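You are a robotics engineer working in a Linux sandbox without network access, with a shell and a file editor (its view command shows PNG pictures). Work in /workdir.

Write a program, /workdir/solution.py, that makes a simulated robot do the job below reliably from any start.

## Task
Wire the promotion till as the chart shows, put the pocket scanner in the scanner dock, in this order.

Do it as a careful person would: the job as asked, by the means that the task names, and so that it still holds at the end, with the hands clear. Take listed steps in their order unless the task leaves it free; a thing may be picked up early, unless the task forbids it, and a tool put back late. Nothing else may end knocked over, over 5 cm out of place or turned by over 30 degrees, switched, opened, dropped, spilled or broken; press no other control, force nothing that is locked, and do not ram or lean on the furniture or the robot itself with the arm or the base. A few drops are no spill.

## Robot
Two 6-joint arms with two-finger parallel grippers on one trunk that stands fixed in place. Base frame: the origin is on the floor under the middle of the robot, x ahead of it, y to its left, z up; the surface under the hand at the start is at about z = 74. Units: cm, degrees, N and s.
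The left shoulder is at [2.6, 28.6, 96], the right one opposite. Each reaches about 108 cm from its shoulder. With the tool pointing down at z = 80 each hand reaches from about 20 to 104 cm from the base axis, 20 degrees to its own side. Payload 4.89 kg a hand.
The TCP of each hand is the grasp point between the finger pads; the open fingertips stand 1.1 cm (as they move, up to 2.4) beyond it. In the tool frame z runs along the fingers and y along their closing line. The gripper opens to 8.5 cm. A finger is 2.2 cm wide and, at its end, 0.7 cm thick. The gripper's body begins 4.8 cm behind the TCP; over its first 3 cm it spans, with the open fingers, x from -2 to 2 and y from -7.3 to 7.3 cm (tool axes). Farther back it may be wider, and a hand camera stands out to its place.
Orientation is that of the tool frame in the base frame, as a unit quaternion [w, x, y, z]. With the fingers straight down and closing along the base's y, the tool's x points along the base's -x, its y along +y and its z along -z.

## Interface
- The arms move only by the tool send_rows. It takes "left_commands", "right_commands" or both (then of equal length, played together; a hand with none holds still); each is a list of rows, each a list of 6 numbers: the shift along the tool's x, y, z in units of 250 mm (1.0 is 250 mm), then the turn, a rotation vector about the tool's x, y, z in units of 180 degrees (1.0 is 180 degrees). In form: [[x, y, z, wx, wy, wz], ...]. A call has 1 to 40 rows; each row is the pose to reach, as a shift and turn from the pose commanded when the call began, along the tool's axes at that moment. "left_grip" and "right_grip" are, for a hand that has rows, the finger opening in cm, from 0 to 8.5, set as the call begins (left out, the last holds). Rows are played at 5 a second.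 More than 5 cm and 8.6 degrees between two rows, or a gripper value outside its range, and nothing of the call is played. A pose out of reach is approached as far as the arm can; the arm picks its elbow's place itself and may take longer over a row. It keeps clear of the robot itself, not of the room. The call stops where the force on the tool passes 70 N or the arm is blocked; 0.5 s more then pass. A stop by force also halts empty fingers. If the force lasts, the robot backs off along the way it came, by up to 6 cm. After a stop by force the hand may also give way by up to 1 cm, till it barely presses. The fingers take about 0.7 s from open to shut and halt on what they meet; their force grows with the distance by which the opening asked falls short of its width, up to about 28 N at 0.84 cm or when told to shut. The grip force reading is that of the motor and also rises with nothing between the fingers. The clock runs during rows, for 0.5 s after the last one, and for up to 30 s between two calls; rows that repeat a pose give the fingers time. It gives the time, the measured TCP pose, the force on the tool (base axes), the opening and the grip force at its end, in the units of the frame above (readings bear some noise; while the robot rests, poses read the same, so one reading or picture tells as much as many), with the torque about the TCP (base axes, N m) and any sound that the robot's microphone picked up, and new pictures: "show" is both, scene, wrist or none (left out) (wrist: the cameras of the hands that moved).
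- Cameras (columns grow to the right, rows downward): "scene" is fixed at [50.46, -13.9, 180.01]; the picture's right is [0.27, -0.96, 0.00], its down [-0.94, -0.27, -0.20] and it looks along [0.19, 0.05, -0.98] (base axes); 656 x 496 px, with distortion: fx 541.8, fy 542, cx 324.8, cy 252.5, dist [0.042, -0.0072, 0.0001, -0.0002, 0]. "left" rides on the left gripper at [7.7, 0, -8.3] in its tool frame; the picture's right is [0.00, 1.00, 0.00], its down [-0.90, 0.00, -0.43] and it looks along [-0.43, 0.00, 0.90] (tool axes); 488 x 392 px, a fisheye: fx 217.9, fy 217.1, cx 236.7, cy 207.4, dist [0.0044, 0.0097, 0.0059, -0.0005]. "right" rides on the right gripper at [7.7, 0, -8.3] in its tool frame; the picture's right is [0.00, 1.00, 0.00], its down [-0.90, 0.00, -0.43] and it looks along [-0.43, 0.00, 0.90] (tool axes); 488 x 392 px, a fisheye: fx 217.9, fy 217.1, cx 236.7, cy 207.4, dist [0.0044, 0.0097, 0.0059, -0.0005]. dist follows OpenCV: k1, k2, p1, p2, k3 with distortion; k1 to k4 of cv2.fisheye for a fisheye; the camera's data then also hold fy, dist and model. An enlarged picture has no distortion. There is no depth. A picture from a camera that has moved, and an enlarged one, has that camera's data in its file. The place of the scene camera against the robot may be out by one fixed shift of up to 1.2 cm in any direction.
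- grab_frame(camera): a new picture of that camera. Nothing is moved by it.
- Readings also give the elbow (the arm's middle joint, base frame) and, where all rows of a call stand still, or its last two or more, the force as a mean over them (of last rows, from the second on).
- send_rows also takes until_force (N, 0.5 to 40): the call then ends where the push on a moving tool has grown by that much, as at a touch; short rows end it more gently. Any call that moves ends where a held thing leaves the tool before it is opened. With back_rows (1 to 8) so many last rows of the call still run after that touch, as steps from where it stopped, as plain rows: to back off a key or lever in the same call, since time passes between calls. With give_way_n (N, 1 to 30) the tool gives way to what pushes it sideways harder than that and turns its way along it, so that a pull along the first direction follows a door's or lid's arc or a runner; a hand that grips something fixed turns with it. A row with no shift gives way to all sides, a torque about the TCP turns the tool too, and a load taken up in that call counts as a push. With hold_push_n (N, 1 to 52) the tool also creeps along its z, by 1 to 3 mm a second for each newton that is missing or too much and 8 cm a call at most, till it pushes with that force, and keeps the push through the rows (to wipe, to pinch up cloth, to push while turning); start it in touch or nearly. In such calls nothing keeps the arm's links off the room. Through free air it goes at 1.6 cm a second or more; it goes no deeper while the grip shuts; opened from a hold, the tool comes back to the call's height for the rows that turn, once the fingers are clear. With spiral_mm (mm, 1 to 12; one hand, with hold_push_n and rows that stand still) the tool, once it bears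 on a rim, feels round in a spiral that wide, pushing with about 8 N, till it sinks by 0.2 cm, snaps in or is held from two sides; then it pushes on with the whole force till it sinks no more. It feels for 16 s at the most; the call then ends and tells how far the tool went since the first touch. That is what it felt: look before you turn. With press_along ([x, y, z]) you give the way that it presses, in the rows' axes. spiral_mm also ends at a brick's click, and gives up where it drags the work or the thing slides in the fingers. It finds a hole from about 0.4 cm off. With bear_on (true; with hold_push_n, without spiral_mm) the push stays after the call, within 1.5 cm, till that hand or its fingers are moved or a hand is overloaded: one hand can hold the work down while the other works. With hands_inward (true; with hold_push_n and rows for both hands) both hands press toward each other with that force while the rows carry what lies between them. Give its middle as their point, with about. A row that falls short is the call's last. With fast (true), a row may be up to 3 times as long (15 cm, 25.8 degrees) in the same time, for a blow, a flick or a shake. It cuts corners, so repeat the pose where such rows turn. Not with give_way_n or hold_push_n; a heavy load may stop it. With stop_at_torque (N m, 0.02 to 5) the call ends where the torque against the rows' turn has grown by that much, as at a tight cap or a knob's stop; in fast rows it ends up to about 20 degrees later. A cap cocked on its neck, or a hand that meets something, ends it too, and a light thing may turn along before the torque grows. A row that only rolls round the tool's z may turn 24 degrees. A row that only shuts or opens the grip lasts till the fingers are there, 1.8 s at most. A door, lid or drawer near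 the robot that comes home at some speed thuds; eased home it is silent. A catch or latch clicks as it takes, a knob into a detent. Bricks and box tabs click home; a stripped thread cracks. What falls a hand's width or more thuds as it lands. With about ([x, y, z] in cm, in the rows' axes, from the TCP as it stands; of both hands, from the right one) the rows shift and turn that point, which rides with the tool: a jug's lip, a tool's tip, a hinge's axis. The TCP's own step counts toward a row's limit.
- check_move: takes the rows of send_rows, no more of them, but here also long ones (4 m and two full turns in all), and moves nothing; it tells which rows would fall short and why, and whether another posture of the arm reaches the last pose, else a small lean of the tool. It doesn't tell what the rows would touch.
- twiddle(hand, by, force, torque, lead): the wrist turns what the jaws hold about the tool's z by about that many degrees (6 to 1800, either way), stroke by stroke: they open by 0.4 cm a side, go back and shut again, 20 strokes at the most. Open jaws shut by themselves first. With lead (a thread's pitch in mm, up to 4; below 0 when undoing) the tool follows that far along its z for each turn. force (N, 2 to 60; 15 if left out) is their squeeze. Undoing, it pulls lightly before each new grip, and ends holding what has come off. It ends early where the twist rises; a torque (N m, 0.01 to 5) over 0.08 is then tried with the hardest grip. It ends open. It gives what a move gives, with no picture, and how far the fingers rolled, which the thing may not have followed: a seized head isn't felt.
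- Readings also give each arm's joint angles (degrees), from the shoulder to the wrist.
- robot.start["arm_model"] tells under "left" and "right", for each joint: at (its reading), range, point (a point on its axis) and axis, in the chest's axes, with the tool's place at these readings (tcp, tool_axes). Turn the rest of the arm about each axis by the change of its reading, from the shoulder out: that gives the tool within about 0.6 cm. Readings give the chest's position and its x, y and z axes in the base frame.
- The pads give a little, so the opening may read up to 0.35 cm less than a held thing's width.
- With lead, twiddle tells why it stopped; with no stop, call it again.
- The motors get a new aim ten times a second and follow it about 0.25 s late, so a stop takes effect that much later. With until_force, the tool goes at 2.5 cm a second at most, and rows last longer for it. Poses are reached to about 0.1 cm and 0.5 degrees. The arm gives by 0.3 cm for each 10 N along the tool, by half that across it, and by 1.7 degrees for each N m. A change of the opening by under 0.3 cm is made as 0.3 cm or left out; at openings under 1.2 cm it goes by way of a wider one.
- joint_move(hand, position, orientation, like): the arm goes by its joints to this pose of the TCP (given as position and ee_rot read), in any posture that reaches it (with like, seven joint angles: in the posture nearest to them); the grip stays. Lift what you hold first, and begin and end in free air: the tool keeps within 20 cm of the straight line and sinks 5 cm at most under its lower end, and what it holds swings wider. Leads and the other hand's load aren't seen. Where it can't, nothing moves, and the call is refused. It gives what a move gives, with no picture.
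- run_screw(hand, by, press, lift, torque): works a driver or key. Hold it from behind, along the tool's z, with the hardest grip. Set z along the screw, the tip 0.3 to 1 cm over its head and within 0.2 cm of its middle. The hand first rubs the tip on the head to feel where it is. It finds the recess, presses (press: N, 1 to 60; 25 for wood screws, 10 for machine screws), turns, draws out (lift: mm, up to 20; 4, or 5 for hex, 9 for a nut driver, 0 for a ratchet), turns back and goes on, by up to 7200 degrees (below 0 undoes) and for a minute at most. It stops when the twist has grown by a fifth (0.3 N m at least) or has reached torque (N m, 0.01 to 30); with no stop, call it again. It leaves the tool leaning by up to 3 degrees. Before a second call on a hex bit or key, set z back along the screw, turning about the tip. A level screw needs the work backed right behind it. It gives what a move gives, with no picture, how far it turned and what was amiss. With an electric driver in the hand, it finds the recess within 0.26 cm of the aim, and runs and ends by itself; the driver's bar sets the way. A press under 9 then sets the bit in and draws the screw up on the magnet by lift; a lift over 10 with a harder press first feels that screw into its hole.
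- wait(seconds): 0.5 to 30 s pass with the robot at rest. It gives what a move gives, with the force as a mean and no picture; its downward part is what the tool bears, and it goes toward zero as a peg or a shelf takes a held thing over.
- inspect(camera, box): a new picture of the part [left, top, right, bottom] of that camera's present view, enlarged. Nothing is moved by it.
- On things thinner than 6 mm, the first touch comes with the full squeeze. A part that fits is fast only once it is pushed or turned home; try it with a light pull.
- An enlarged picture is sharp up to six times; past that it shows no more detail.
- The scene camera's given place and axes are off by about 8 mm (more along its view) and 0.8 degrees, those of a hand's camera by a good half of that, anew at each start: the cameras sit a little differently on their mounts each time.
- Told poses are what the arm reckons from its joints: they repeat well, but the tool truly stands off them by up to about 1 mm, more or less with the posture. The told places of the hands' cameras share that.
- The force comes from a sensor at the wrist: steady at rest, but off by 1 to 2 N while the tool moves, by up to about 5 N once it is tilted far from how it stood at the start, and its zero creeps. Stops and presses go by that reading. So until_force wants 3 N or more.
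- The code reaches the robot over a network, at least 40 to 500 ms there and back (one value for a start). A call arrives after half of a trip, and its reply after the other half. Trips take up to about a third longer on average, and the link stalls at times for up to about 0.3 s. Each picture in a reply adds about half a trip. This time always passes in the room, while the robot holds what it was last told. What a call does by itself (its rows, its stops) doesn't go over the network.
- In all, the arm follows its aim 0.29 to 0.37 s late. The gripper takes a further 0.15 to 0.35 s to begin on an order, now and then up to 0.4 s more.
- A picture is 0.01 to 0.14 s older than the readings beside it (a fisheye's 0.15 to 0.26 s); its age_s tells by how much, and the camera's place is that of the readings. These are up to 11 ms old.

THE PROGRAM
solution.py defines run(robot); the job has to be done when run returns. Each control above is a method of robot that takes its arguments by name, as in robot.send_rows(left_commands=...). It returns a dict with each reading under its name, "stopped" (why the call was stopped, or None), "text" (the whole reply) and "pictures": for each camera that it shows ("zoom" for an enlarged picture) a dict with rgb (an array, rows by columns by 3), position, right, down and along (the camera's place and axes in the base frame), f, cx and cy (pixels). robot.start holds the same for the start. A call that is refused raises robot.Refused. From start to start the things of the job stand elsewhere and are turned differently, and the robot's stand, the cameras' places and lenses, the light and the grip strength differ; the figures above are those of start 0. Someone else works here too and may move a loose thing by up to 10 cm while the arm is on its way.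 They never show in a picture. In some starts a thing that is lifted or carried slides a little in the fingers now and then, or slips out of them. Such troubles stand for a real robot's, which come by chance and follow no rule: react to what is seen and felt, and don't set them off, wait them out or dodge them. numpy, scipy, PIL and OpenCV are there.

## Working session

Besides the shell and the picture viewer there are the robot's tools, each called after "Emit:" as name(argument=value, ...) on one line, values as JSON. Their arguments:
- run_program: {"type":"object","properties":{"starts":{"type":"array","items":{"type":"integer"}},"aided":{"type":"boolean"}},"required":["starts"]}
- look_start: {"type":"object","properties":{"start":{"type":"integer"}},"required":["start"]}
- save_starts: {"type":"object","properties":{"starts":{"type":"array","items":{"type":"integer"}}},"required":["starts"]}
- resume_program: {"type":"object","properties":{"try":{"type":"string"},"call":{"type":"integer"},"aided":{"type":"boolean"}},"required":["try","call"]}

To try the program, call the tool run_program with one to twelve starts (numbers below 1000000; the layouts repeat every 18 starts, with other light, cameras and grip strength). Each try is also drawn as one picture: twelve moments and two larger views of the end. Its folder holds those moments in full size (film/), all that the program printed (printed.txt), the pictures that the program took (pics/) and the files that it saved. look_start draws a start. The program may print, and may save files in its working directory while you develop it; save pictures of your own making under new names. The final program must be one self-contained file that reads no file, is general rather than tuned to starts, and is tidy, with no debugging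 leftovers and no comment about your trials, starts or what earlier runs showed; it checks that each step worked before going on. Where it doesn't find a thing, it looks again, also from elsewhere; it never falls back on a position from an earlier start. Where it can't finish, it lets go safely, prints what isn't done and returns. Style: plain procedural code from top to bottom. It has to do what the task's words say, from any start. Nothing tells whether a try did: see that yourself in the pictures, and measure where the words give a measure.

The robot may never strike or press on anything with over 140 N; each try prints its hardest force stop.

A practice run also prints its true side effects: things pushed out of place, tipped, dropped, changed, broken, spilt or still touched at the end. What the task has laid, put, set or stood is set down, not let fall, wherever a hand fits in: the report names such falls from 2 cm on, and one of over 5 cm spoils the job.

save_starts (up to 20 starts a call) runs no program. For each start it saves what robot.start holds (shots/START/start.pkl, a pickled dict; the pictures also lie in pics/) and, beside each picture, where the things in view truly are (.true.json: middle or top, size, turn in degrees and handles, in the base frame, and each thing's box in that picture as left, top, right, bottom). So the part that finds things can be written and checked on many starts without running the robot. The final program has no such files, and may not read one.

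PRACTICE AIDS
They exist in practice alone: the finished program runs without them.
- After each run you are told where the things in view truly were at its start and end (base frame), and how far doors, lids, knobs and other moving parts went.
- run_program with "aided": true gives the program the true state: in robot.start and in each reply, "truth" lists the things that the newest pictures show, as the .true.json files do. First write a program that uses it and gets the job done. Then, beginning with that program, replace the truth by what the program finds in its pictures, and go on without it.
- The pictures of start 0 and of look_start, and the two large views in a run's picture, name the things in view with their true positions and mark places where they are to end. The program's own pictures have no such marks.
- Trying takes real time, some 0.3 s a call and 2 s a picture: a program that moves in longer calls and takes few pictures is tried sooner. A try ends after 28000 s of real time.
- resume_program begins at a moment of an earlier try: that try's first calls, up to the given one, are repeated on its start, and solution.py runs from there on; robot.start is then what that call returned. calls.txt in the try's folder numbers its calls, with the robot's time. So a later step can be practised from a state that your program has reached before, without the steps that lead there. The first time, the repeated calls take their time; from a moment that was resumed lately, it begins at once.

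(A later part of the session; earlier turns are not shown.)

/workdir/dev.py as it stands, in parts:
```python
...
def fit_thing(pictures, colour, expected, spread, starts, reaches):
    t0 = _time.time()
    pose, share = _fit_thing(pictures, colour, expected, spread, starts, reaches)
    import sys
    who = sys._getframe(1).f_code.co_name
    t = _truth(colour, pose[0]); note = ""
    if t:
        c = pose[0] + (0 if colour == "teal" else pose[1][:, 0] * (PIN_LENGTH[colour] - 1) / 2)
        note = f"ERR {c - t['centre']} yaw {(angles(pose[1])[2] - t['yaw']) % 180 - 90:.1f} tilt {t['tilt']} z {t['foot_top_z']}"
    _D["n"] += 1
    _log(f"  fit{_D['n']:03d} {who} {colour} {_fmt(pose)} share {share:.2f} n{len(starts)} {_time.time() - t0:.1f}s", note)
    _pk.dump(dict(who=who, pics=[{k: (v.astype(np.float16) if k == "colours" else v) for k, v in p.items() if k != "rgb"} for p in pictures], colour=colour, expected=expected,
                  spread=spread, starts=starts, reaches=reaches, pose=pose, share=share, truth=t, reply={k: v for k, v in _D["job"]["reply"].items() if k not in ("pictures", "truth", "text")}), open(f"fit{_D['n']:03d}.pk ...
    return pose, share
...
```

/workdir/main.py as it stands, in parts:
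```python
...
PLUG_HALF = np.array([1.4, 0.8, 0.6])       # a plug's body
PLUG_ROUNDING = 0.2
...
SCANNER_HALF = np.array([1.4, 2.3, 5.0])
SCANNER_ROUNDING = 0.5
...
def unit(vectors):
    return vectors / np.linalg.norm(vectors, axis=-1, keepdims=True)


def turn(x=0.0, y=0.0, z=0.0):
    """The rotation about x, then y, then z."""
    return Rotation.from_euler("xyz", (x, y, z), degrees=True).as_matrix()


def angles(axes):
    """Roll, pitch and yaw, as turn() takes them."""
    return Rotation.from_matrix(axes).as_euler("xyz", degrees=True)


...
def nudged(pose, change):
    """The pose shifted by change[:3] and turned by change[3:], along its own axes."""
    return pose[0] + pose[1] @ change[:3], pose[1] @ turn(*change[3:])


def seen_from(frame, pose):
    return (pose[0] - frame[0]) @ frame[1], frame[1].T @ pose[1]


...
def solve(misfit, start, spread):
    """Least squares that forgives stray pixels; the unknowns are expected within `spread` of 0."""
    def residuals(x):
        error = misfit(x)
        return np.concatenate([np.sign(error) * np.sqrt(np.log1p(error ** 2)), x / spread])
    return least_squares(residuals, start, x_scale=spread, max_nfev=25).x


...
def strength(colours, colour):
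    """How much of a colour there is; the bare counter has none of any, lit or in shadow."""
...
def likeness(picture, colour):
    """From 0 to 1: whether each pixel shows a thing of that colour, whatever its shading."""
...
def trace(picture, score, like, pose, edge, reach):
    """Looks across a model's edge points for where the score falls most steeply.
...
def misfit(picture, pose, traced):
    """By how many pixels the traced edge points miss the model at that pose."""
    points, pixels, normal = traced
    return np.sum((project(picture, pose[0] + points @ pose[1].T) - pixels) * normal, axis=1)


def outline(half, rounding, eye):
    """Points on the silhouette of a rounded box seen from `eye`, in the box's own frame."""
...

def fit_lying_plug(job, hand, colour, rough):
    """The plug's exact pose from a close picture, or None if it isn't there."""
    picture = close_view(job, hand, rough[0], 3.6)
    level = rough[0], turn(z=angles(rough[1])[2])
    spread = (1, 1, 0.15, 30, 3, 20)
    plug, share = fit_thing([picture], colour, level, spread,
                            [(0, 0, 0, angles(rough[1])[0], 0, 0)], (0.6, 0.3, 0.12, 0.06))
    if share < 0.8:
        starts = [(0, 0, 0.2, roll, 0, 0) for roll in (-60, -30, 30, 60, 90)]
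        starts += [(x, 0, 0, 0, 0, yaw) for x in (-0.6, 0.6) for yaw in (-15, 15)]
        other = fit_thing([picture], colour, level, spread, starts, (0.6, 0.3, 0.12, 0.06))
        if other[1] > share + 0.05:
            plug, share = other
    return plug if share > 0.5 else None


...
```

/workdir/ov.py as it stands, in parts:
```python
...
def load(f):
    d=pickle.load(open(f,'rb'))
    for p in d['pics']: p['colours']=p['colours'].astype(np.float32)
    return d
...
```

View /workdir/v/a.png

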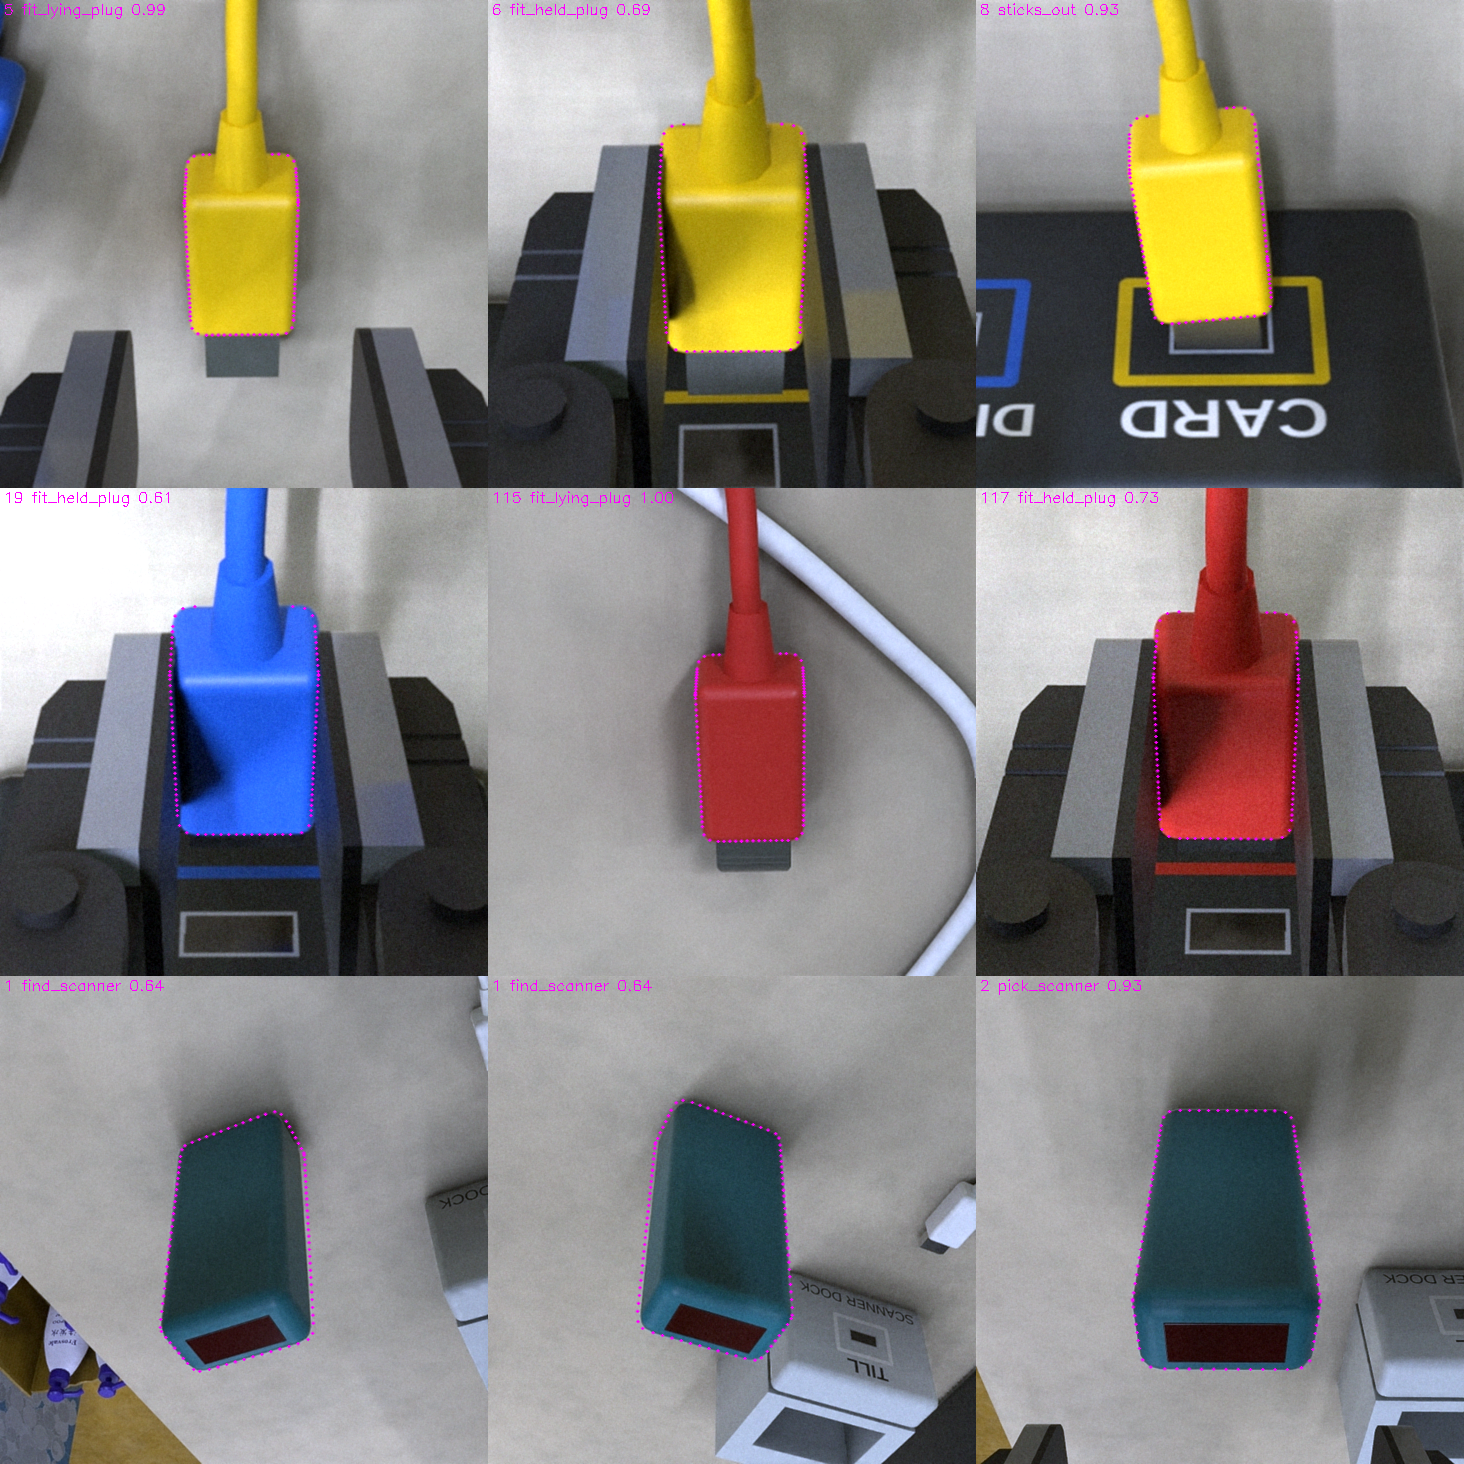

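```bash
cd /workdir && for s in 0 4 7; do echo == $s; grep -E "scanner |_scanner|left the tool|calibrate" runs/008_start$s/printed.txt | grep -v "dock/" | cut -c1-230; done; echo; for s in 0 4 7; do grep -E "fit_held_plug .*ERR|send .*spiral|press_home|until_force': 26" runs/008_start$s/printed.txt | sed -E 's/stopped in row [0-9]+ \((left|right) hand\)//; s/; the commanded pose[^]]*//; s/.hold_push_n.: 21, .spiral_mm.: 4//; s/tool went since the first touch//; s/the force on the tool changed by as much as was asked/FORCE/; s/it sank and bears again, or is held from two sides/SANK/' | cut -c1-200 | awk '/fit_held/{last=$0; next} {if(last)print last; last=""; print}' | head -44; done
```

```text
== 0
[24|45] calibrate left -> True [-0.08  0.27 -0.33  0.16 -0.17  0.47]
[35|61] calibrate right -> True [ 0.19  0.04 -0.62  0.33 -0.2  -0.11]
[42|71]   fit001 find_scanner teal <[ 75.3  -44.37  78.81] [ 0.1 -1.   0.3]> share 0.64 n6 0.5s ERR [-0.   -0.07 -0.19] yaw 0.3 tilt 0 z [74.0, 84.0]
[42|71] find_scanner -> True 
[48|76]   fit002 pick_scanner teal <[ 75.49 -44.31  78.6 ] [-0.  -0.3  0.2]> share 0.93 n1 0.0s ERR [ 0.19 -0.01 -0.4 ] yaw 0.2 tilt 0 z [74.0, 84.0]
[50|82] pick_scanner -> <[ 1.63 -0.    4.5 ] [180.  -20.2 179.7]> 
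[52|87]    send right {} ['stopped in row 12 (right hand): the held thing left the tool; the commanded pose is now the measured one'] at [91.17, -49.7, 85.57] F [0.4, 1.1, -0.5] gap 3.51
[54|91] stand_scanner 0.60 -> False 
[60|98]   fit003 find_scanner teal <[ 88.26 -51.37  78.81] [  0.5  -0.8 -23.6]> share 0.68 n6 0.4s ERR [ 0.06 -0.17 -0.19] yaw 0.4 tilt 0 z [74.0, 84.0]
[60|98] find_scanner -> True 
[60|98] clear_scanner -> True 
[100|169]    send left {} ['stopped in row 4 (left hand): the held thing left the tool; the commanded pose is now the measured one'] at [75.31, 11.43, 78.95] F [-0.2, -0.3, 0.4] gap 1.25
Not done: the yellow lead is not in the card reader; the blue lead is not in the till's DISPLAY socket; the blue lead is not in the customer display; the green lead is not in the till's BELL socket; the green lead is not in the ca
== 4
[24|43] calibrate left -> True [-0.23 -0.32 -0.6  -0.09  0.14 -0.17]
[35|58] calibrate right -> True [ 0.4   0.03  0.29 -0.57 -0.04 -0.03]
[44|73]   fit001 find_scanner teal <[76.36 -7.42 78.84] [  1.    0.5 -90.8]> share 0.67 n6 0.5s ERR [-0.04 -0.02 -0.16] yaw 1.2 tilt 0 z [74.0, 84.0]
[44|73] find_scanner -> True 
[49|78]   fit002 pick_scanner teal <[76.25 -7.11 78.62] [ -0.1   0.4 -92.7]> share 0.91 n1 0.0s ERR [-0.15  0.29 -0.38] yaw -0.7 tilt 0 z [74.0, 84.0]
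[51|84] pick_scanner -> <[1.58 0.   4.55] [ 179.9  -19.8 -179.9]> 
[56|97]   fit003 fit_held_scanner teal <[ 90.28 -45.17  80.06] [-0.2 -3.   0.3]> share 0.75 n1 0.0s ERR [ 0.38  0.03 -1.14] yaw 0.3 tilt 0 z [76.2, 86.2]
[56|97] fit_held_scanner -> <[ 1.75 -0.05  5.3 ] [-179.9  -16.8  179.8]> 
[60|106] stand_scanner 0.60 -> True 
[66|112]   fit004 find_scanner teal <[ 89.62 -45.05  78.84] [ 0.4 -1.   0.2]> share 0.63 n6 0.5s ERR [ 0.02  0.05 -0.16] yaw 0.2 tilt 0 z [74.0, 84.0]
[66|112] find_scanner -> True 
[66|112] clear_scanner -> True 
Not done: the yellow lead is not in the till's CARD socket; the yellow lead is not in the card reader; the blue lead is not in the till's DISPLAY socket; the blue lead is not in the customer display; the green lead is not in the t
== 7
[24|42] calibrate left -> True [ 0.06  0.22  0.44 -0.11 -0.07 -0.27]
[35|57] calibrate right -> True [ 0.01 -0.24  0.71 -0.4   0.05  0.07]
[42|66]   fit001 find_scanner teal <[ 86.97 -39.8   78.78] [-0.6 -0.1 86.2]> share 0.67 n6 0.4s ERR [ 0.27 -0.1  -0.22] yaw 3.2 tilt 0 z [74.0, 84.0]
[42|66] find_scanner -> True 
[42|66] clear_scanner -> True 
Not done: the blue lead is not in the till's DISPLAY socket; the blue lead is not in the customer display; the green lead is not in the till's BELL socket; the green lead is not in the call bell; the white lead is not in the scann

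[86|135]   fit007 fit_held_plug yellow <[76.13 11.46 76.95] [ 0.7 -2.4  0.1]> share 0.69 n9 0.4s ERR [ 0.28  0.06 -0.34] yaw 0.1 tilt 89 z [76.7, 77.9]
[88|145]    send left {} ['the left : [0.69, -0.01, 0.15]', ': SANK] at [78.62, 11.34, 79.49] F [-2.3, 1.1, -0.2] gap 1.59
[99|168]    send left {'until_force': 26} ['heard: snap', ": FORCE] at [76.6, 11.3, 78.54] F [-4.5, -0.5, 0.8] gap 0.93
[101|171] press_home left the till's CARD socket/yellow -> None 
[125|206]   fit013 fit_held_plug yellow <[76.1  22.51 76.92] [-0.3 -0.4 -0.1]> share 0.67 n9 0.3s ERR [ 0.25  0.01 -0.18] yaw -1.1 tilt 89 z [76.5, 77.8]
[127|214]    send left {} ['the left : [0.56, 0.0, 0.11]', ': SANK] at [78.57, 22.42, 79.35] F [-2.3, 0.9, 0.3] gap 1.59
[138|235]    send left {'until_force': 26} [": FORCE] at [76.13, 22.4, 78.57] F [-2.5, -0.3, 0.3] gap 0.99
[140|238] press_home left the card reader/yellow -> None 
[149|256]    send left {'until_force': 26} [": FORCE] at [76.11, 22.42, 78.59] F [-2.9, 0.2, 0.6] gap 1.04
[151|260] press_home left the card reader/yellow -> None 
[179|299]   fit020 fit_held_plug blue <[76.52 33.51 77.5 ] [-2.6 -1.8 -5.1]> share 0.61 n9 0.4s ERR [0.27 0.02 0.3 ] yaw -5.1 tilt 89 z [76.5, 77.8]
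[181|310]    send left {} ['the left : [0.83, 0.03, 0.09]', ': SANK] at [78.88, 33.47, 79.69] F [-2.2, -0.3, 0.6] gap 1.59
[207|346]   fit025 fit_held_plug blue <[76.78 33.56 76.92] [ 0.6 -2.7 -0.1]> share 0.62 n9 0.4s ERR [ 0.43  0.06 -0.38] yaw -0.1 tilt 89 z [76.7, 77.9]
[209|357]    send left {} ['the left : [0.79, -0.01, 0.1]', ': SANK] at [78.78, 33.42, 79.62] F [-2.0, 0.2, 0.7] gap 1.59
[235|393]   fit030 fit_held_plug blue <[76.73 33.52 76.89] [ 0.5 -3.1  0.2]> share 0.64 n9 0.4s ERR [ 0.38  0.02 -0.31] yaw 0.2 tilt 89 z [76.6, 77.9]
[238|407]    send left {} ['the left : [0.63, -0.02, 0.27]', ': SANK] at [78.85, 33.42, 79.74] F [-1.9, -1.6, 0.2] gap 1.59
[264|444]   fit035 fit_held_plug blue <[76.54 33.5  77.51] [-2.5 -1.6 -5. ]> share 0.64 n9 0.3s ERR [0.29 0.01 0.21] yaw -5.0 tilt 89 z [76.6, 77.9]
[266|452]    send left {} ['the left : [0.56, -0.14, 0.49]', ': SANK] at [78.5, 33.15, 79.48] F [-3.3, 0.8, 0.6] gap 1.59
[277|474]    send left {'until_force': 26} [": FORCE] at [76.09, 33.49, 78.36] F [-6.0, -0.1, 1.1] gap 0.99
[279|478] press_home left the customer display/blue -> None 
[290|501] press_home left the customer display/blue -> None 
[316|538]   fit042 fit_held_plug blue <[76.56  7.18 77.49] [-2.4 -1.3 -5.2]> share 0.63 n9 0.3s ERR [ 0.21 -0.01  0.39] yaw -6.2 tilt 90 z [76.5, 77.8]
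[319|558]    send left {} ['the left : [0.49, -0.24, 0.44]', ': SANK] at [78.38, 6.8, 79.23] F [-1.3, 0.3, -0.3] gap 1.59
[345|595]   fit047 fit_held_plug blue <[76.54  7.18 77.42] [-1.9 -6.  -5.2]> share 0.65 n9 0.4s ERR [ 0.19 -0.02  0.22] yaw -6.2 tilt 90 z [76.6, 77.8]
[348|617]    send left {} ['the left : [0.92, -0.2, 0.52]', ': SANK] at [78.97, 6.83, 79.57] F [-1.0, -0.4, -0.9] gap 1.59
[374|654]   fit052 fit_held_plug blue <[76.5   7.21 77.44] [-2.4 -5.1 -5.2]> share 0.65 n9 0.4s ERR [ 0.15 -0.09  0.24] yaw -5.2 tilt 89 z [76.5, 77.8]
[377|671]    send left {} ['the left : [0.68, -0.29, 0.87]', ': SANK] at [78.68, 6.8, 79.88] F [-2.0, -0.1, 0.6] gap 1.59
[403|707]   fit057 fit_held_plug blue <[76.62  7.2  77.44] [-2.5 -2.3 -5.6]> share 0.63 n9 0.3s ERR [ 0.17 -0.1   0.33] yaw -6.6 tilt 90 z [76.5, 77.7]
[406|728]    send left {} ['the left : [0.67, -0.34, 0.64]', ': SANK] at [78.59, 6.69, 79.52] F [-2.3, -0.7, -0.2] gap 1.59
[432|764]   fit062 fit_held_plug blue <[76.65  7.17 77.37] [-2.3 -5.8 -5.3]> share 0.62 n9 0.3s ERR [ 0.3  -0.03  0.27] yaw -6.3 tilt 90 z [76.5, 77.8]
[435|777]    send left {} ['the left : [0.87, -0.06, 0.05]', ': SANK] at [78.87, 7.11, 79.62] F [-1.8, -0.8, 0.2] gap 1.59
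[461|813]   fit067 fit_held_plug blue <[76.55  7.24 77.38] [-2.  -5.8 -5.4]> share 0.65 n9 0.5s ERR [ 0.2  -0.05  0.28] yaw -5.4 tilt 90 z [76.5, 77.8]
[463|834]    send left {} ['the left : [0.53, -0.41, 0.64]'] at [78.55, 6.64, 79.64] F [-5.7, -10.1, -1.5] gap 1.59
[493|880]   fit071 fit_held_plug green <[76.61  3.04 76.86] [-0.1 -6.1  0.6]> share 0.73 n1 0.0s ERR [ 0.31  0.04 -0.34] yaw 0.6 tilt 92 z [76.5, 77.9]
[495|890]    send left {} ['the left : [0.58, 0.0, 0.26]', ': SANK] at [78.83, 2.95, 80.37] F [-1.1, -0.1, -0.8] gap 1.59
[506|912]    send left {'until_force': 26} [": FORCE] at [76.03, 2.9, 78.3] F [-1.2, -1.0, 0.6] gap 0.99
[508|915] press_home left the till's BELL socket/green -> None 
[517|933]    send left {'until_force': 26} [": FORCE] at [76.03, 2.9, 78.24] F [-1.1, -0.4, 0.2] gap 0.99
[519|937] press_home left the till's BELL socket/green -> None 
[543|969]   fit078 fit_held_plug green <[76.48  3.04 76.93] [-0.  -1.7  0.1]> share 0.67 n9 0.4s ERR [ 0.28  0.04 -0.27] yaw -0.9 tilt 89 z [76.5, 77.8]
[545|979]    send left {} ['the left : [0.59, -0.02, 0.31]', ': SANK] at [78.84, 2.9, 79.68] F [-2.4, -0.9, -0.8] gap 1.59
[556|1000]    send left {'until_force': 26} [": FORCE] at [76.12, 2.91, 78.31] F [-2.1, -0.1, 0.5] gap 0.99
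[558|1004] press_home left the till's BELL socket/green -> None 
[567|1022]    send left {'until_force': 26} [": FORCE] at [76.11, 2.93, 78.35] F [-1.6, -0.5, 0.3] gap 0.99
[233|350]   fit030 fit_held_plug yellow <[76.14 27.63 77.03] [-0.1  0.3 -1.5]> share 0.69 n9 0.3s ERR [ 0.19  0.03 -0.07] yaw -1.5 tilt 89 z [76.5, 77.8]
[236|360]    send left {} ['the left : [0.54, -0.03, 0.19]', ': SANK] at [78.51, 27.38, 79.51] F [-3.3, 0.0, -0.8] gap 1.61
[247|380]    send left {'until_force': 26} [": FORCE] at [76.2, 27.52, 78.41] F [-4.6, -0.2, 1.2] gap 0.96
[249|383] press_home left the card reader/yellow -> None 
[258|400]    send left {'until_force': 26} [": FORCE] at [76.2, 27.58, 78.61] F [-6.5, -0.3, -0.6] gap 0.96
[260|403] press_home left the card reader/yellow -> None 
[432|648]   fit061 fit_held_plug blue <[76.88 38.65 77.12] [-1.  -5.6 -3.9]> share 0.67 n9 0.3s ERR [0.53 0.05 0.02] yaw -3.9 tilt 90 z [76.5, 77.7]
[434|658]    send left {} ['the left : [0.64, -0.03, 0.34]', ': SANK] at [78.86, 38.42, 79.63] F [-3.2, -2.5, -0.4] gap 1.61
[460|692]   fit066 fit_held_plug blue <[76.61 38.64 77.21] [  1.2 -15.   -2.7]> share 0.75 n9 0.3s ERR [ 0.26  0.04 -0.01] yaw -2.7 tilt 89 z [76.6, 77.9]
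[462|702]    send left {} ['the left : [0.67, -0.1, 0.72]', ': SANK] at [79.23, 38.39, 80.14] F [-1.4, 0.1, -0.9] gap 1.61
[488|736]   fit071 fit_held_plug blue <[76.75 38.63 77.13] [ -0.1 -13.9  -3.4]> share 0.73 n9 0.3s ERR [ 0.5   0.03 -0.09] yaw -2.4 tilt 90 z [76.6, 77.8]
[491|750]    send left {} ['the left : [0.67, -0.17, 0.54]', ': SANK] at [79.27, 38.28, 80.09] F [0.2, 0.3, -0.1] gap 1.61
[517|785]   fit076 fit_held_plug blue <[76.77 38.76 77.11] [  0.  -14.   -3.5]> share 0.70 n9 0.3s ERR [ 0.42  0.06 -0.1 ] yaw -3.5 tilt 90 z [76.6, 77.8]
[519|801]    send left {} ['the left : [0.8, 0.04, 0.65]', ': SANK] at [79.34, 38.38, 80.23] F [-0.9, -0.6, -0.1] gap 1.61
[532|827] press_home left the customer display/blue -> None 
[543|850] press_home left the customer display/blue -> None 
[715|1096]   fit107 fit_held_plug green <[76.7 49.1 77.1] [ -0.9 -18.3  -3.1]> share 0.68 n9 0.4s ERR [ 0.4  0.1 -0.1] yaw -3.1 tilt 90 z [76.6, 77.8]
[718|1109]    send left {} ['the left : [0.61, -0.16, 0.89]', ': SANK] at [79.32, 48.84, 80.3] F [-2.6, -0.9, 1.3] gap 1.61
[750|1160]   fit114 fit_held_plug white <[ 76.8  -29.5   76.55] [-1.5 -5.1  1.7]> share 0.63 n9 0.3s ERR [ 0.35  0.1  -0.55] yaw 1.7 tilt 91 z [76.4, 77.7]
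[753|1172]    send right {} ['the right : [0.78, 0.09, 0.12]', ': SANK] at [78.6, -29.45, 79.72] F [-1.2, 1.3, -0.3] gap 1.61
[779|1206]   fit119 fit_held_plug white <[ 76.9  -29.47  76.48] [-0.7 -6.3  1.7]> share 0.61 n9 0.4s ERR [ 0.45  0.03 -0.63] yaw 2.7 tilt 91 z [76.4, 77.8]
[782|1218]    send right {} ['the right : [0.63, 0.16, 0.14]', ': SANK] at [78.53, -29.36, 79.93] F [-3.9, -1.1, 1.8] gap 1.61
[808|1253]   fit124 fit_held_plug white <[ 76.57 -29.56  76.72] [ 0.4 -2.8  2.5]> share 0.58 n9 0.5s ERR [ 0.22  0.04 -0.38] yaw 3.5 tilt 90 z [76.5, 77.7]
[811|1266]    send right {} ['the right : [0.79, 0.18, 0.21]', ': SANK] at [78.69, -29.28, 79.65] F [-0.9, 1.4, -0.8] gap 1.61
[838|1308]   fit129 fit_held_plug white <[76.87  3.97 77.16] [-1.5 -1.8 -4.1]> share 0.61 n9 0.5s ERR [0.52 0.07 0.16] yaw -4.1 tilt 90 z [76.4, 77.6]
[841|1330]    send left {} ['the left : [0.47, -0.2, 0.23]'] at [78.57, 3.56, 79.38] F [-8.4, 1.9, -3.9] gap 1.61
[854|1356] press_home left the till's SCAN socket/white -> None 
[865|1378] press_home left the till's SCAN socket/white -> None 
[896|1423]   fit136 fit_held_plug red <[ 76.66 -14.43  77.13] [ 1.5 -2.5  2.7]> share 0.65 n9 0.4s ERR [0.31 0.07 0.03] yaw 2.7 tilt 89 z [76.5, 77.8]
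[899|1433]    send right {} ['the right : [0.64, 0.08, 0.51]', ': SANK] at [78.5, -14.28, 79.62] F [-1.8, -0.5, 0.5] gap 1.61
[910|1454]    send right {'until_force': 26} [": FORCE] at [75.98, -14.42, 78.11] F [-5.1, -0.3, -0.1] gap 0.96
[912|1457] press_home right the receipt printer/red -> None 
[936|1489]   fit142 fit_held_plug red <[ 76.62 -14.52  77.16] [ 1.3 -2.6  2.6]> share 0.63 n9 0.4s ERR [ 0.27 -0.02 -0.04] yaw 2.6 tilt 89 z [76.6, 77.8]
[939|1501]    send right {} ['the right : [0.64, 0.09, 0.36]', ': SANK] at [78.7, -14.31, 79.78] F [-1.5, -1.9, 0.9] gap 1.61
[950|1522]    send right {'until_force': 26} [": FORCE] at [76.09, -14.46, 77.99] F [-4.0, -0.8, -0.7] gap 0.96
[952|1525] press_home right the receipt printer/red -> None 
[977|1557]   fit148 fit_held_plug red <[ 76.78 -14.55  76.62] [-0.7 -3.8  2.8]> share 0.54 n9 0.4s ERR [ 0.43  0.05 -0.59] yaw 2.8 tilt 89 z [76.5, 77.8]
[980|1569]    send right {} ['the right : [0.63, 0.08, 0.35]', ': SANK] at [78.65, -14.36, 79.82] F [-1.1, -0.9, 0.7] gap 1.61
[1006|1604]   fit153 fit_held_plug red <[ 76.66 -14.47  76.55] [ 1.2 -4.6  2.3]> share 0.60 n9 0.3s ERR [ 0.41  0.03 -0.55] yaw 3.3 tilt 89 z [76.5, 77.8]
[1008|1614]    send right {} ['the right : [0.63, 0.1, 0.16]', ': SANK] at [78.61, -14.3, 79.83] F [-1.4, -1.5, 0.9] gap 1.61
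[1034|1649]   fit158 fit_held_plug red <[ 76.86 -14.45  76.45] [-0.8 -4.5  2.8]> share 0.61 n9 0.3s ERR [ 0.51  0.05 -0.66] yaw 2.8 tilt 89 z [76.5, 77.7]
[1037|1661]    send right {} ['the right : [0.63, 0.14, 0.15]', ': SANK] at [78.5, -14.36, 79.86] F [-2.3, -1.0, 0.9] gap 1.61
[1064|1696]   fit163 fit_held_plug red <[ 76.63 -14.52  77.14] [ 1.7 -1.6  3.6]> share 0.64 n9 0.3s ERR [ 0.38  0.07 -0.06] yaw 3.6 tilt 89 z [76.5, 77.8]
[1067|1709]    send right {} ['the right : [0.86, 0.08, 0.67]', ': SANK] at [78.72, -14.23, 79.62] F [-2.0, -1.2, 0.3] gap 1.61
[68|100]   fit005 fit_held_plug yellow <[76.12 16.46 76.92] [ 0.7 -3.2 -1. ]> share 0.69 n9 0.4s ERR [ 0.16  0.06 -0.27] yaw -0.0 tilt 90 z [76.6, 77.8]
[70|109]    send left {} ['the left : [0.59, -0.04, 0.18]', ': SANK] at [78.48, 16.34, 79.51] F [-1.8, -2.8, -0.4] gap 1.6
[81|130]    send left {'until_force': 26} ['heard: snap', ": FORCE] at [76.6, 16.45, 78.7] F [-5.6, -0.6, 0.0] gap 1.02
[83|134] press_home left the till's CARD socket/yellow -> None 
[109|169]   fit011 fit_held_plug yellow <[76.14 27.55 76.88] [ 1.5 -1.  -0.8]> share 0.66 n9 0.3s ERR [ 0.19  0.04 -0.22] yaw -0.8 tilt 89 z [76.4, 77.8]
[112|180]    send left {} ['the left : [0.65, -0.03, 0.2]', ': SANK] at [78.65, 27.47, 79.56] F [-2.5, -0.7, -1.1] gap 1.6
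[123|201]    send left {'until_force': 26} [": FORCE] at [76.23, 27.44, 78.51] F [-3.5, -1.0, 1.6] gap 0.99
[125|204] press_home left the card reader/yellow -> None 
[134|221]    send left {'until_force': 26} [": FORCE] at [76.32, 27.5, 78.78] F [-5.5, -0.5, 1.8] gap 1.02
[136|224] press_home left the card reader/yellow -> None 
[166|261]   fit018 fit_held_plug blue <[76.61 12.28 76.92] [ 0.7 -2.   0.4]> share 0.57 n9 0.4s ERR [ 0.26  0.08 -0.18] yaw 0.4 tilt 90 z [76.5, 77.7]
[169|273]    send left {} ['the left : [0.69, -0.11, 0.39]', ': SANK] at [78.39, 12.14, 79.84] F [-2.0, 0.6, 1.9] gap 1.6
[182|299] press_home left the till's DISPLAY socket/blue -> None 
[230|363]   fit028 fit_held_plug blue <[76.67 12.32 76.92] [ 1.7 -2.6  0.5]> share 0.60 n9 0.4s ERR [ 0.22  0.02 -0.28] yaw 0.5 tilt 90 z [76.5, 77.8]
[232|382]    send left {} ['the left : [0.54, 0.08, 0.4]', ': SANK] at [78.62, 12.28, 79.74] F [-1.9, -0.6, -1.1] gap 1.6
[258|415]   fit033 fit_held_plug blue <[76.64 12.32 76.93] [ 1.  -2.8 -0.3]> share 0.65 n9 0.3s ERR [ 0.29  0.02 -0.27] yaw -0.3 tilt 90 z [76.6, 77.8]
[260|429]    send left {} ['the left : [0.58, 0.03, 0.28]', ': SANK] at [78.75, 12.18, 79.61] F [-2.4, 0.3, -0.8] gap 1.6
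[271|449]    send left {'until_force': 26} [": FORCE] at [76.07, 12.2, 78.44] F [-5.2, -0.4, -1.3] gap 0.99
[273|452] press_home left the till's DISPLAY socket/blue -> None 
[298|483]   fit039 fit_held_plug blue <[76.58 12.27 76.89] [ 1.  -1.8  0.1]> share 0.57 n9 0.4s ERR [ 0.23  0.07 -0.21] yaw 0.1 tilt 90 z [76.5, 77.7]
[301|494]    send left {} ['the left : [0.55, -0.06, 0.32]', ': SANK] at [78.28, 12.15, 79.65] F [-1.4, 0.7, 0.6] gap 1.6
[351|563]   fit048 fit_held_plug blue <[76.68 38.55 76.82] [ 0.9 -4.4  0.4]> share 0.62 n9 0.3s ERR [ 0.33  0.05 -0.29] yaw -0.6 tilt 90 z [76.5, 77.8]
[354|575]    send left {} ['the left : [0.66, 0.0, 0.16]', ': SANK] at [78.67, 38.52, 79.76] F [-1.8, -0.5, -0.5] gap 1.6
[380|608]   fit053 fit_held_plug blue <[76.63 38.59 76.9 ] [ 1.1 -2.8  0.1]> share 0.61 n9 0.3s ERR [ 0.28  0.09 -0.2 ] yaw 0.1 tilt 90 z [76.5, 77.8]
[382|618]    send left {} ['the left : [0.77, 0.0, 0.15]', ': SANK] at [78.63, 38.46, 79.72] F [-2.0, -0.8, -1.2] gap 1.6
[408|651]   fit058 fit_held_plug blue <[76.65 38.58 76.87] [ 1.5 -3.8  0.3]> share 0.62 n9 0.3s ERR [ 0.3   0.08 -0.33] yaw 0.3 tilt 90 z [76.6, 77.8]
[410|662]    send left {} ['the left : [0.72, -0.06, 0.18]', ': SANK] at [78.71, 38.48, 79.79] F [-2.0, -0.4, -1.2] gap 1.6
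[436|695]   fit063 fit_held_plug blue <[76.62 38.63 76.82] [ 1.2 -3.4  0.2]> share 0.61 n9 0.4s ERR [ 0.27  0.03 -0.28] yaw 0.2 tilt 90 z [76.5, 77.8]
[438|704]    send left {} ['the left : [0.66, 0.03, 0.03]', ': SANK] at [78.63, 38.5, 79.68] F [-1.9, 0.3, 0.1] gap 1.6
[464|738]   fit068 fit_held_plug blue <[76.71 38.56 76.98] [0.5 5.5 0.7]> share 0.62 n9 0.3s ERR [ 0.36  0.06 -0.22] yaw 0.7 tilt 89 z [76.6, 77.8]
[467|750]    send left {} ['the left : [0.77, 0.07, 0.1]', ': SANK] at [78.73, 38.47, 79.69] F [-1.9, -2.3, -0.2] gap 1.6
[493|783]   fit073 fit_held_plug blue <[76.81 38.55 77.07] [ 1.7 11.4  1.1]> share 0.65 n9 0.3s ERR [ 0.46  0.05 -0.12] yaw 1.1 tilt 90 z [76.6, 77.8]
[495|793]    send left {} ['the left : [0.67, 0.0, 0.23]', ': SANK] at [78.63, 38.52, 79.85] F [-2.5, 0.1, -0.6] gap 1.6
[525|835]   fit078 fit_held_plug green <[76.69 49.08 76.76] [ 1.  -4.5  0.7]> share 0.63 n9 0.4s ERR [ 0.39  0.08 -0.34] yaw 0.7 tilt 90 z [76.5, 77.8]
[527|849]    send left {} ['the left : [0.53, 0.11, 0.38]', ': SANK] at [78.73, 49.06, 79.81] F [-1.8, -1.5, -0.6] gap 1.6
[540|875] press_home left the call bell/green -> None 
[551|897] press_home left the call bell/green -> None 
[649|1036]   fit095 fit_held_plug green <[76.51  8.09 76.9 ] [ 0.2 -2.7  0. ]> share 0.70 n1 0.0s ERR [ 0.31  0.09 -0.3 ] yaw 0.0 tilt 89 z [76.5, 77.8]
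[651|1045]    send left {} ['the left : [0.61, -0.05, 0.35]', ': SANK] at [78.71, 7.9, 79.78] F [-1.5, -1.5, -0.2] gap 1.6
[662|1065]    send left {'until_force': 26} [": FORCE] at [76.07, 7.89, 78.4] F [-2.4, -0.3, 0.7] gap 1.02
[664|1069] press_home left the till's BELL socket/green -> None 
[673|1085]    send left {'until_force': 26} [": FORCE] at [76.0, 7.95, 78.48] F [-1.3, -1.1, 1.2] gap 0.99
[675|1089] press_home left the till's BELL socket/green -> None 
[708|1141]   fit103 fit_held_plug white <[ 77.06 -29.55  76.76] [ 1.4 -6.7  6. ]> share 0.54 n9 0.5s ERR [ 0.71  0.05 -0.44] yaw 7.0 tilt 90 z [76.6, 77.8]
```

View /workdir/runs/008_start0/film.png

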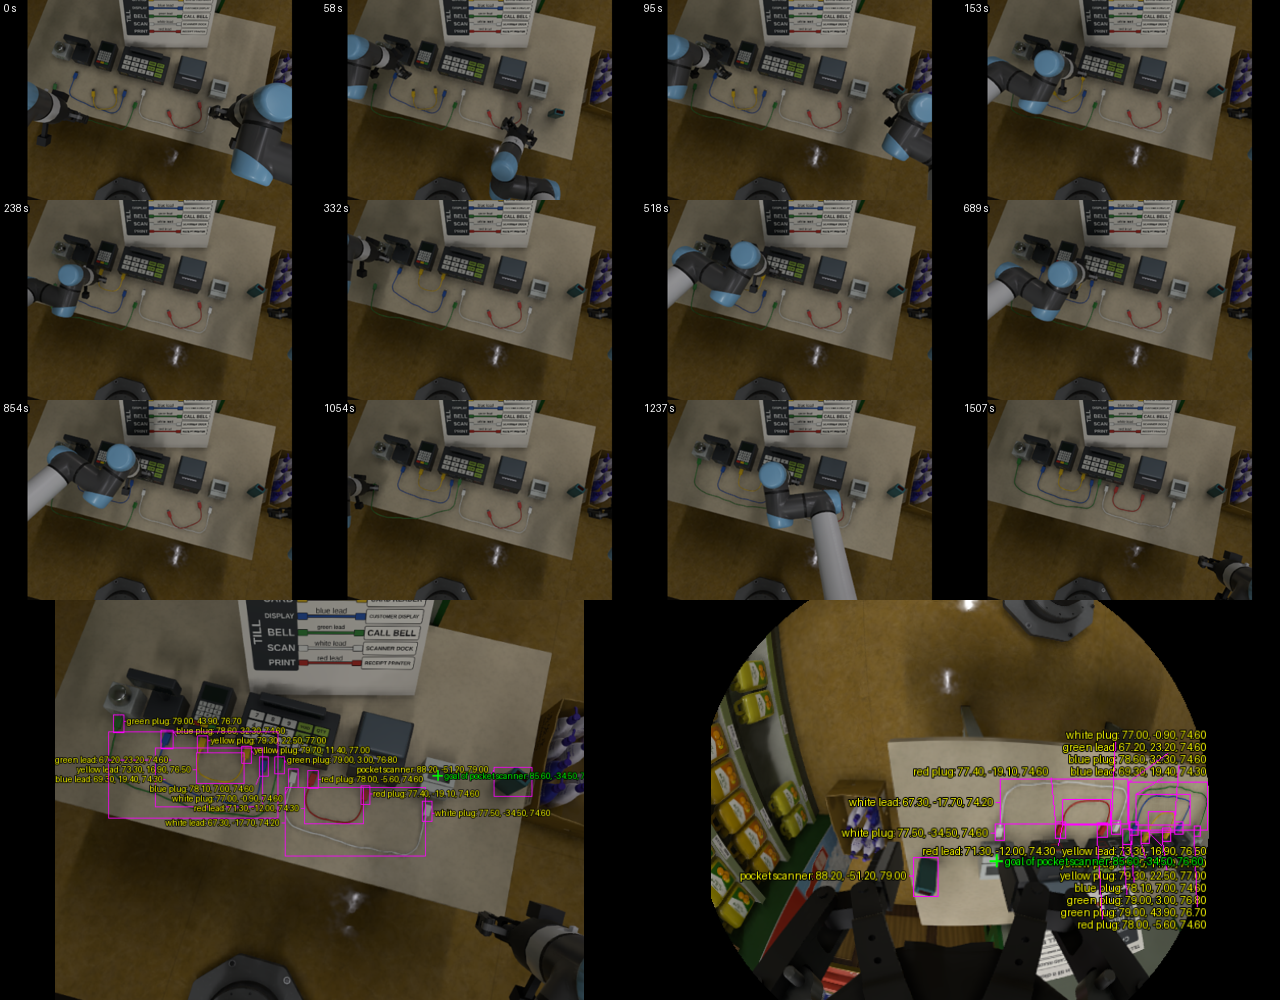

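```bash
cd /workdir && cat > t4.py <<'E'
import glob,pickle,numpy as np,main as M,ov
from main import *
np.set_printoptions(precision=3,suppress=True,linewidth=200)
D=[]
for f in sorted(glob.glob('runs/008_start*/fit*.pkl')):
    d=pickle.load(open(f,'rb'))
    if d['colour']=='teal' or (d['who']=='fit_lying_plug' and d['share']>0.9 and len(d['starts'])==1 and d['truth']['foot_top_z']==[74.0,75.2]):
        d['f']=f
        for p in d['pics']: p['colours']=p['colours'].astype(np.float32)
        D.append(d)
print(len(D), D[0]['truth'])
for d in D[::1]:
    teal=d['colour']=='teal'
    if not teal and D.index(d)%4: continue
    half0,r0=(SCANNER_HALF,SCANNER_ROUNDING) if teal else (PLUG_HALF,PLUG_ROUNDING)
    z=d['truth']['centre'][2]
    a=angles(d['pose'][1])
    exp=(np.array([*d['pose'][0][:2],z]),turn(z=a[2]))
    x=np.zeros(7)
    for reach in (0.3,0.15,0.08,0.06):
        pose=nudged(exp,np.array([x[0],x[1],0,0,0,x[2]])); half=half0+x[3:6]; r=r0+x[6]
        T=[]
        for p in d['pics']:
            eye=seen_from(pose,p['pose'])[0]
            e=outline(half,r,eye)
            if not teal:
                boot = np.outer(np.linspace(-PLUG_HALF[0], -PLUG_HALF[0] - 1.6, 12), (1, 0, 0))
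                ap = np.linalg.norm(np.cross(unit(e[0] - eye)[:, None], boot - eye), axis=2).min(axis=1)
                e=tuple(q[ap>0.44] for q in e)
            t=trace(p,strength(p['colours'],d['colour']),likeness(p,d['colour']),pose,e,reach)
            idx=[np.argmin(np.linalg.norm(e[0]-q,axis=1)) for q in t[0]]
            o=e[1][idx]; core=(t[0]-r*o)/(half-r)
            T.append((core,o,t[1],t[2]))
        def err(x):
            pose=nudged(exp,np.array([x[0],x[1],0,0,0,x[2]])); half=half0+x[3:6]; r=r0+x[6]
            return np.concatenate([misfit(p,pose,(c*(half-r)+r*o,px,n)) for p,(c,o,px,n) in zip(d['pics'],T)])
        x=solve(err,x,np.array([1,1,10,.2,.2,.01,.2]))
    print(d['f'][8:],d['who'],d['colour'],half0+x[3:6],round(r0+x[6],3),np.median(np.abs(err(x))).round(2),(pose[0]-d['truth']['centre'])[:2].round(2))
E
python3 t4.py
```

```text
169 {'name': 'pocket scanner', 'centre': [75.3, -44.3, 79.0], 'size': [4.6, 2.8, 10.0], 'yaw': 90.0, 'tilt': 0, 'foot_top_z': [74.0, 84.0]}
_start0/fit001.pkl find_scanner teal [1.396 2.283 4.994] 0.708 0.26 [-0.16 -0.07]
_start0/fit002.pkl pick_scanner teal [1.341 2.252 4.996] 0.636 0.23 [-0.13 -0.02]
_start0/fit003.pkl find_scanner teal [1.382 2.262 4.994] 0.667 0.27 [-0.09 -0.13]Traceback (most recent call last):
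  File "/workdir/t4.py", line 14, in <module>
    if not teal and D.index(d)%4: continue
                    ~~~~~~~^^^
ValueError: The truth value of an array with more than one element is ambiguous. Use a.any() or a.all()
```

```bash
cd /workdir && sed -i 's/for d in D\[::1\]:/for n,d in enumerate(D):/; s/D.index(d)%4/n%7/' t4.py && python3 t4.py
```

```text
169 {'name': 'pocket scanner', 'centre': [75.3, -44.3, 79.0], 'size': [4.6, 2.8, 10.0], 'yaw': 90.0, 'tilt': 0, 'foot_top_z': [74.0, 84.0]}
_start0/fit001.pkl find_scanner teal [1.396 2.283 4.994] 0.708 0.26 [-0.16 -0.07]
_start0/fit002.pkl pick_scanner teal [1.341 2.252 4.996] 0.636 0.23 [-0.13 -0.02]
_start0/fit003.pkl find_scanner teal [1.382 2.262 4.994] 0.667 0.27 [-0.09 -0.13]
_start0/fit017.pkl fit_lying_plug blue [1.401 0.791 0.6  ] 0.219 0.07 [-0.02  0.03]
_start0/fit033.pkl fit_lying_plug blue [1.404 0.792 0.597] 0.219 0.1 [0.08 0.01]
_start0/fit054.pkl fit_lying_plug blue [1.403 0.796 0.6  ] 0.222 0.07 [ 0.01 -0.01]
_start0/fit076.pkl fit_lying_plug green [1.398 0.789 0.598] 0.209 0.12 [-0.01  0.01]
_start0/fit106.pkl fit_lying_plug white [1.389 0.786 0.599] 0.217 0.11 [ 0.   -0.04]
_start4/fit001.pkl find_scanner teal [1.404 2.296 4.994] 0.716 0.17 [-0.17 -0.05]
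_start4/fit002.pkl pick_scanner teal [1.324 2.263 4.997] 0.642 0.32 [-0.17 -0.  ]
_start4/fit003.pkl fit_held_scanner teal [1.569 2.224 4.999] 0.636 0.25 [-0.02  0.04]
_start4/fit004.pkl find_scanner teal [1.347 2.257 4.997] 0.602 0.39 [-0.15  0.04]
_start4/fit016.pkl fit_lying_plug yellow [1.394 0.785 0.599] 0.212 0.06 [-0.11  0.08]
_start4/fit028.pkl fit_lying_plug yellow [1.397 0.787 0.598] 0.214 0.06 [-0.16  0.1 ]
_start4/fit046.pkl fit_lying_plug blue [1.396 0.79  0.599] 0.211 0.07 [0.08 0.06]
_start4/fit059.pkl fit_lying_plug blue [1.405 0.796 0.598] 0.224 0.08 [0.07 0.09]
_start4/fit080.pkl fit_lying_plug green [1.398 0.789 0.599] 0.213 0.06 [0.01 0.05]
_start4/fit093.pkl fit_lying_plug green [1.392 0.787 0.599] 0.209 0.08 [0.04 0.11]
_start4/fit116.pkl fit_lying_plug white [1.399 0.792 0.599] 0.229 0.1 [-0.14  0.06]
_start4/fit134.pkl fit_lying_plug red [1.382 0.785 0.599] 0.226 0.08 [-0.16  0.08]
_start4/fit155.pkl fit_lying_plug red [1.379 0.784 0.6  ] 0.207 0.06 [-0.12  0.03]
_start7/fit001.pkl find_scanner teal [1.393 2.305 4.997] 0.73 0.22 [ 0.07 -0.16]
_start7/fit002.pkl fit_lying_plug yellow [1.402 0.793 0.6  ] 0.215 0.05 [-0.17  0.06]
_start7/fit022.pkl fit_lying_plug blue [1.402 0.794 0.598] 0.218 0.09 [0.01 0.08]
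_start7/fit041.pkl fit_lying_plug blue [1.403 0.794 0.599] 0.216 0.08 [-0.05  0.06]
_start7/fit056.pkl fit_lying_plug blue [1.408 0.795 0.597] 0.223 0.13 [-0.03  0.01]
_start7/fit075.pkl fit_lying_plug green [1.404 0.793 0.598] 0.214 0.12 [-0.    0.03]
_start7/fit091.pkl fit_lying_plug green [1.399 0.791 0.598] 0.207 0.1 [-0.07  0.08]
_start7/fit124.pkl fit_lying_plug white [1.39  0.789 0.597] 0.216 0.17 [ 0.16 -0.09]
_start7/fit145.pkl fit_lying_plug red [1.393 0.789 0.599] 0.219 0.06 [ 0.15 -0.04]
_start7/fit162.pkl fit_lying_plug red [1.382 0.784 0.598] 0.222 0.06 [ 0.09 -0.11]
```

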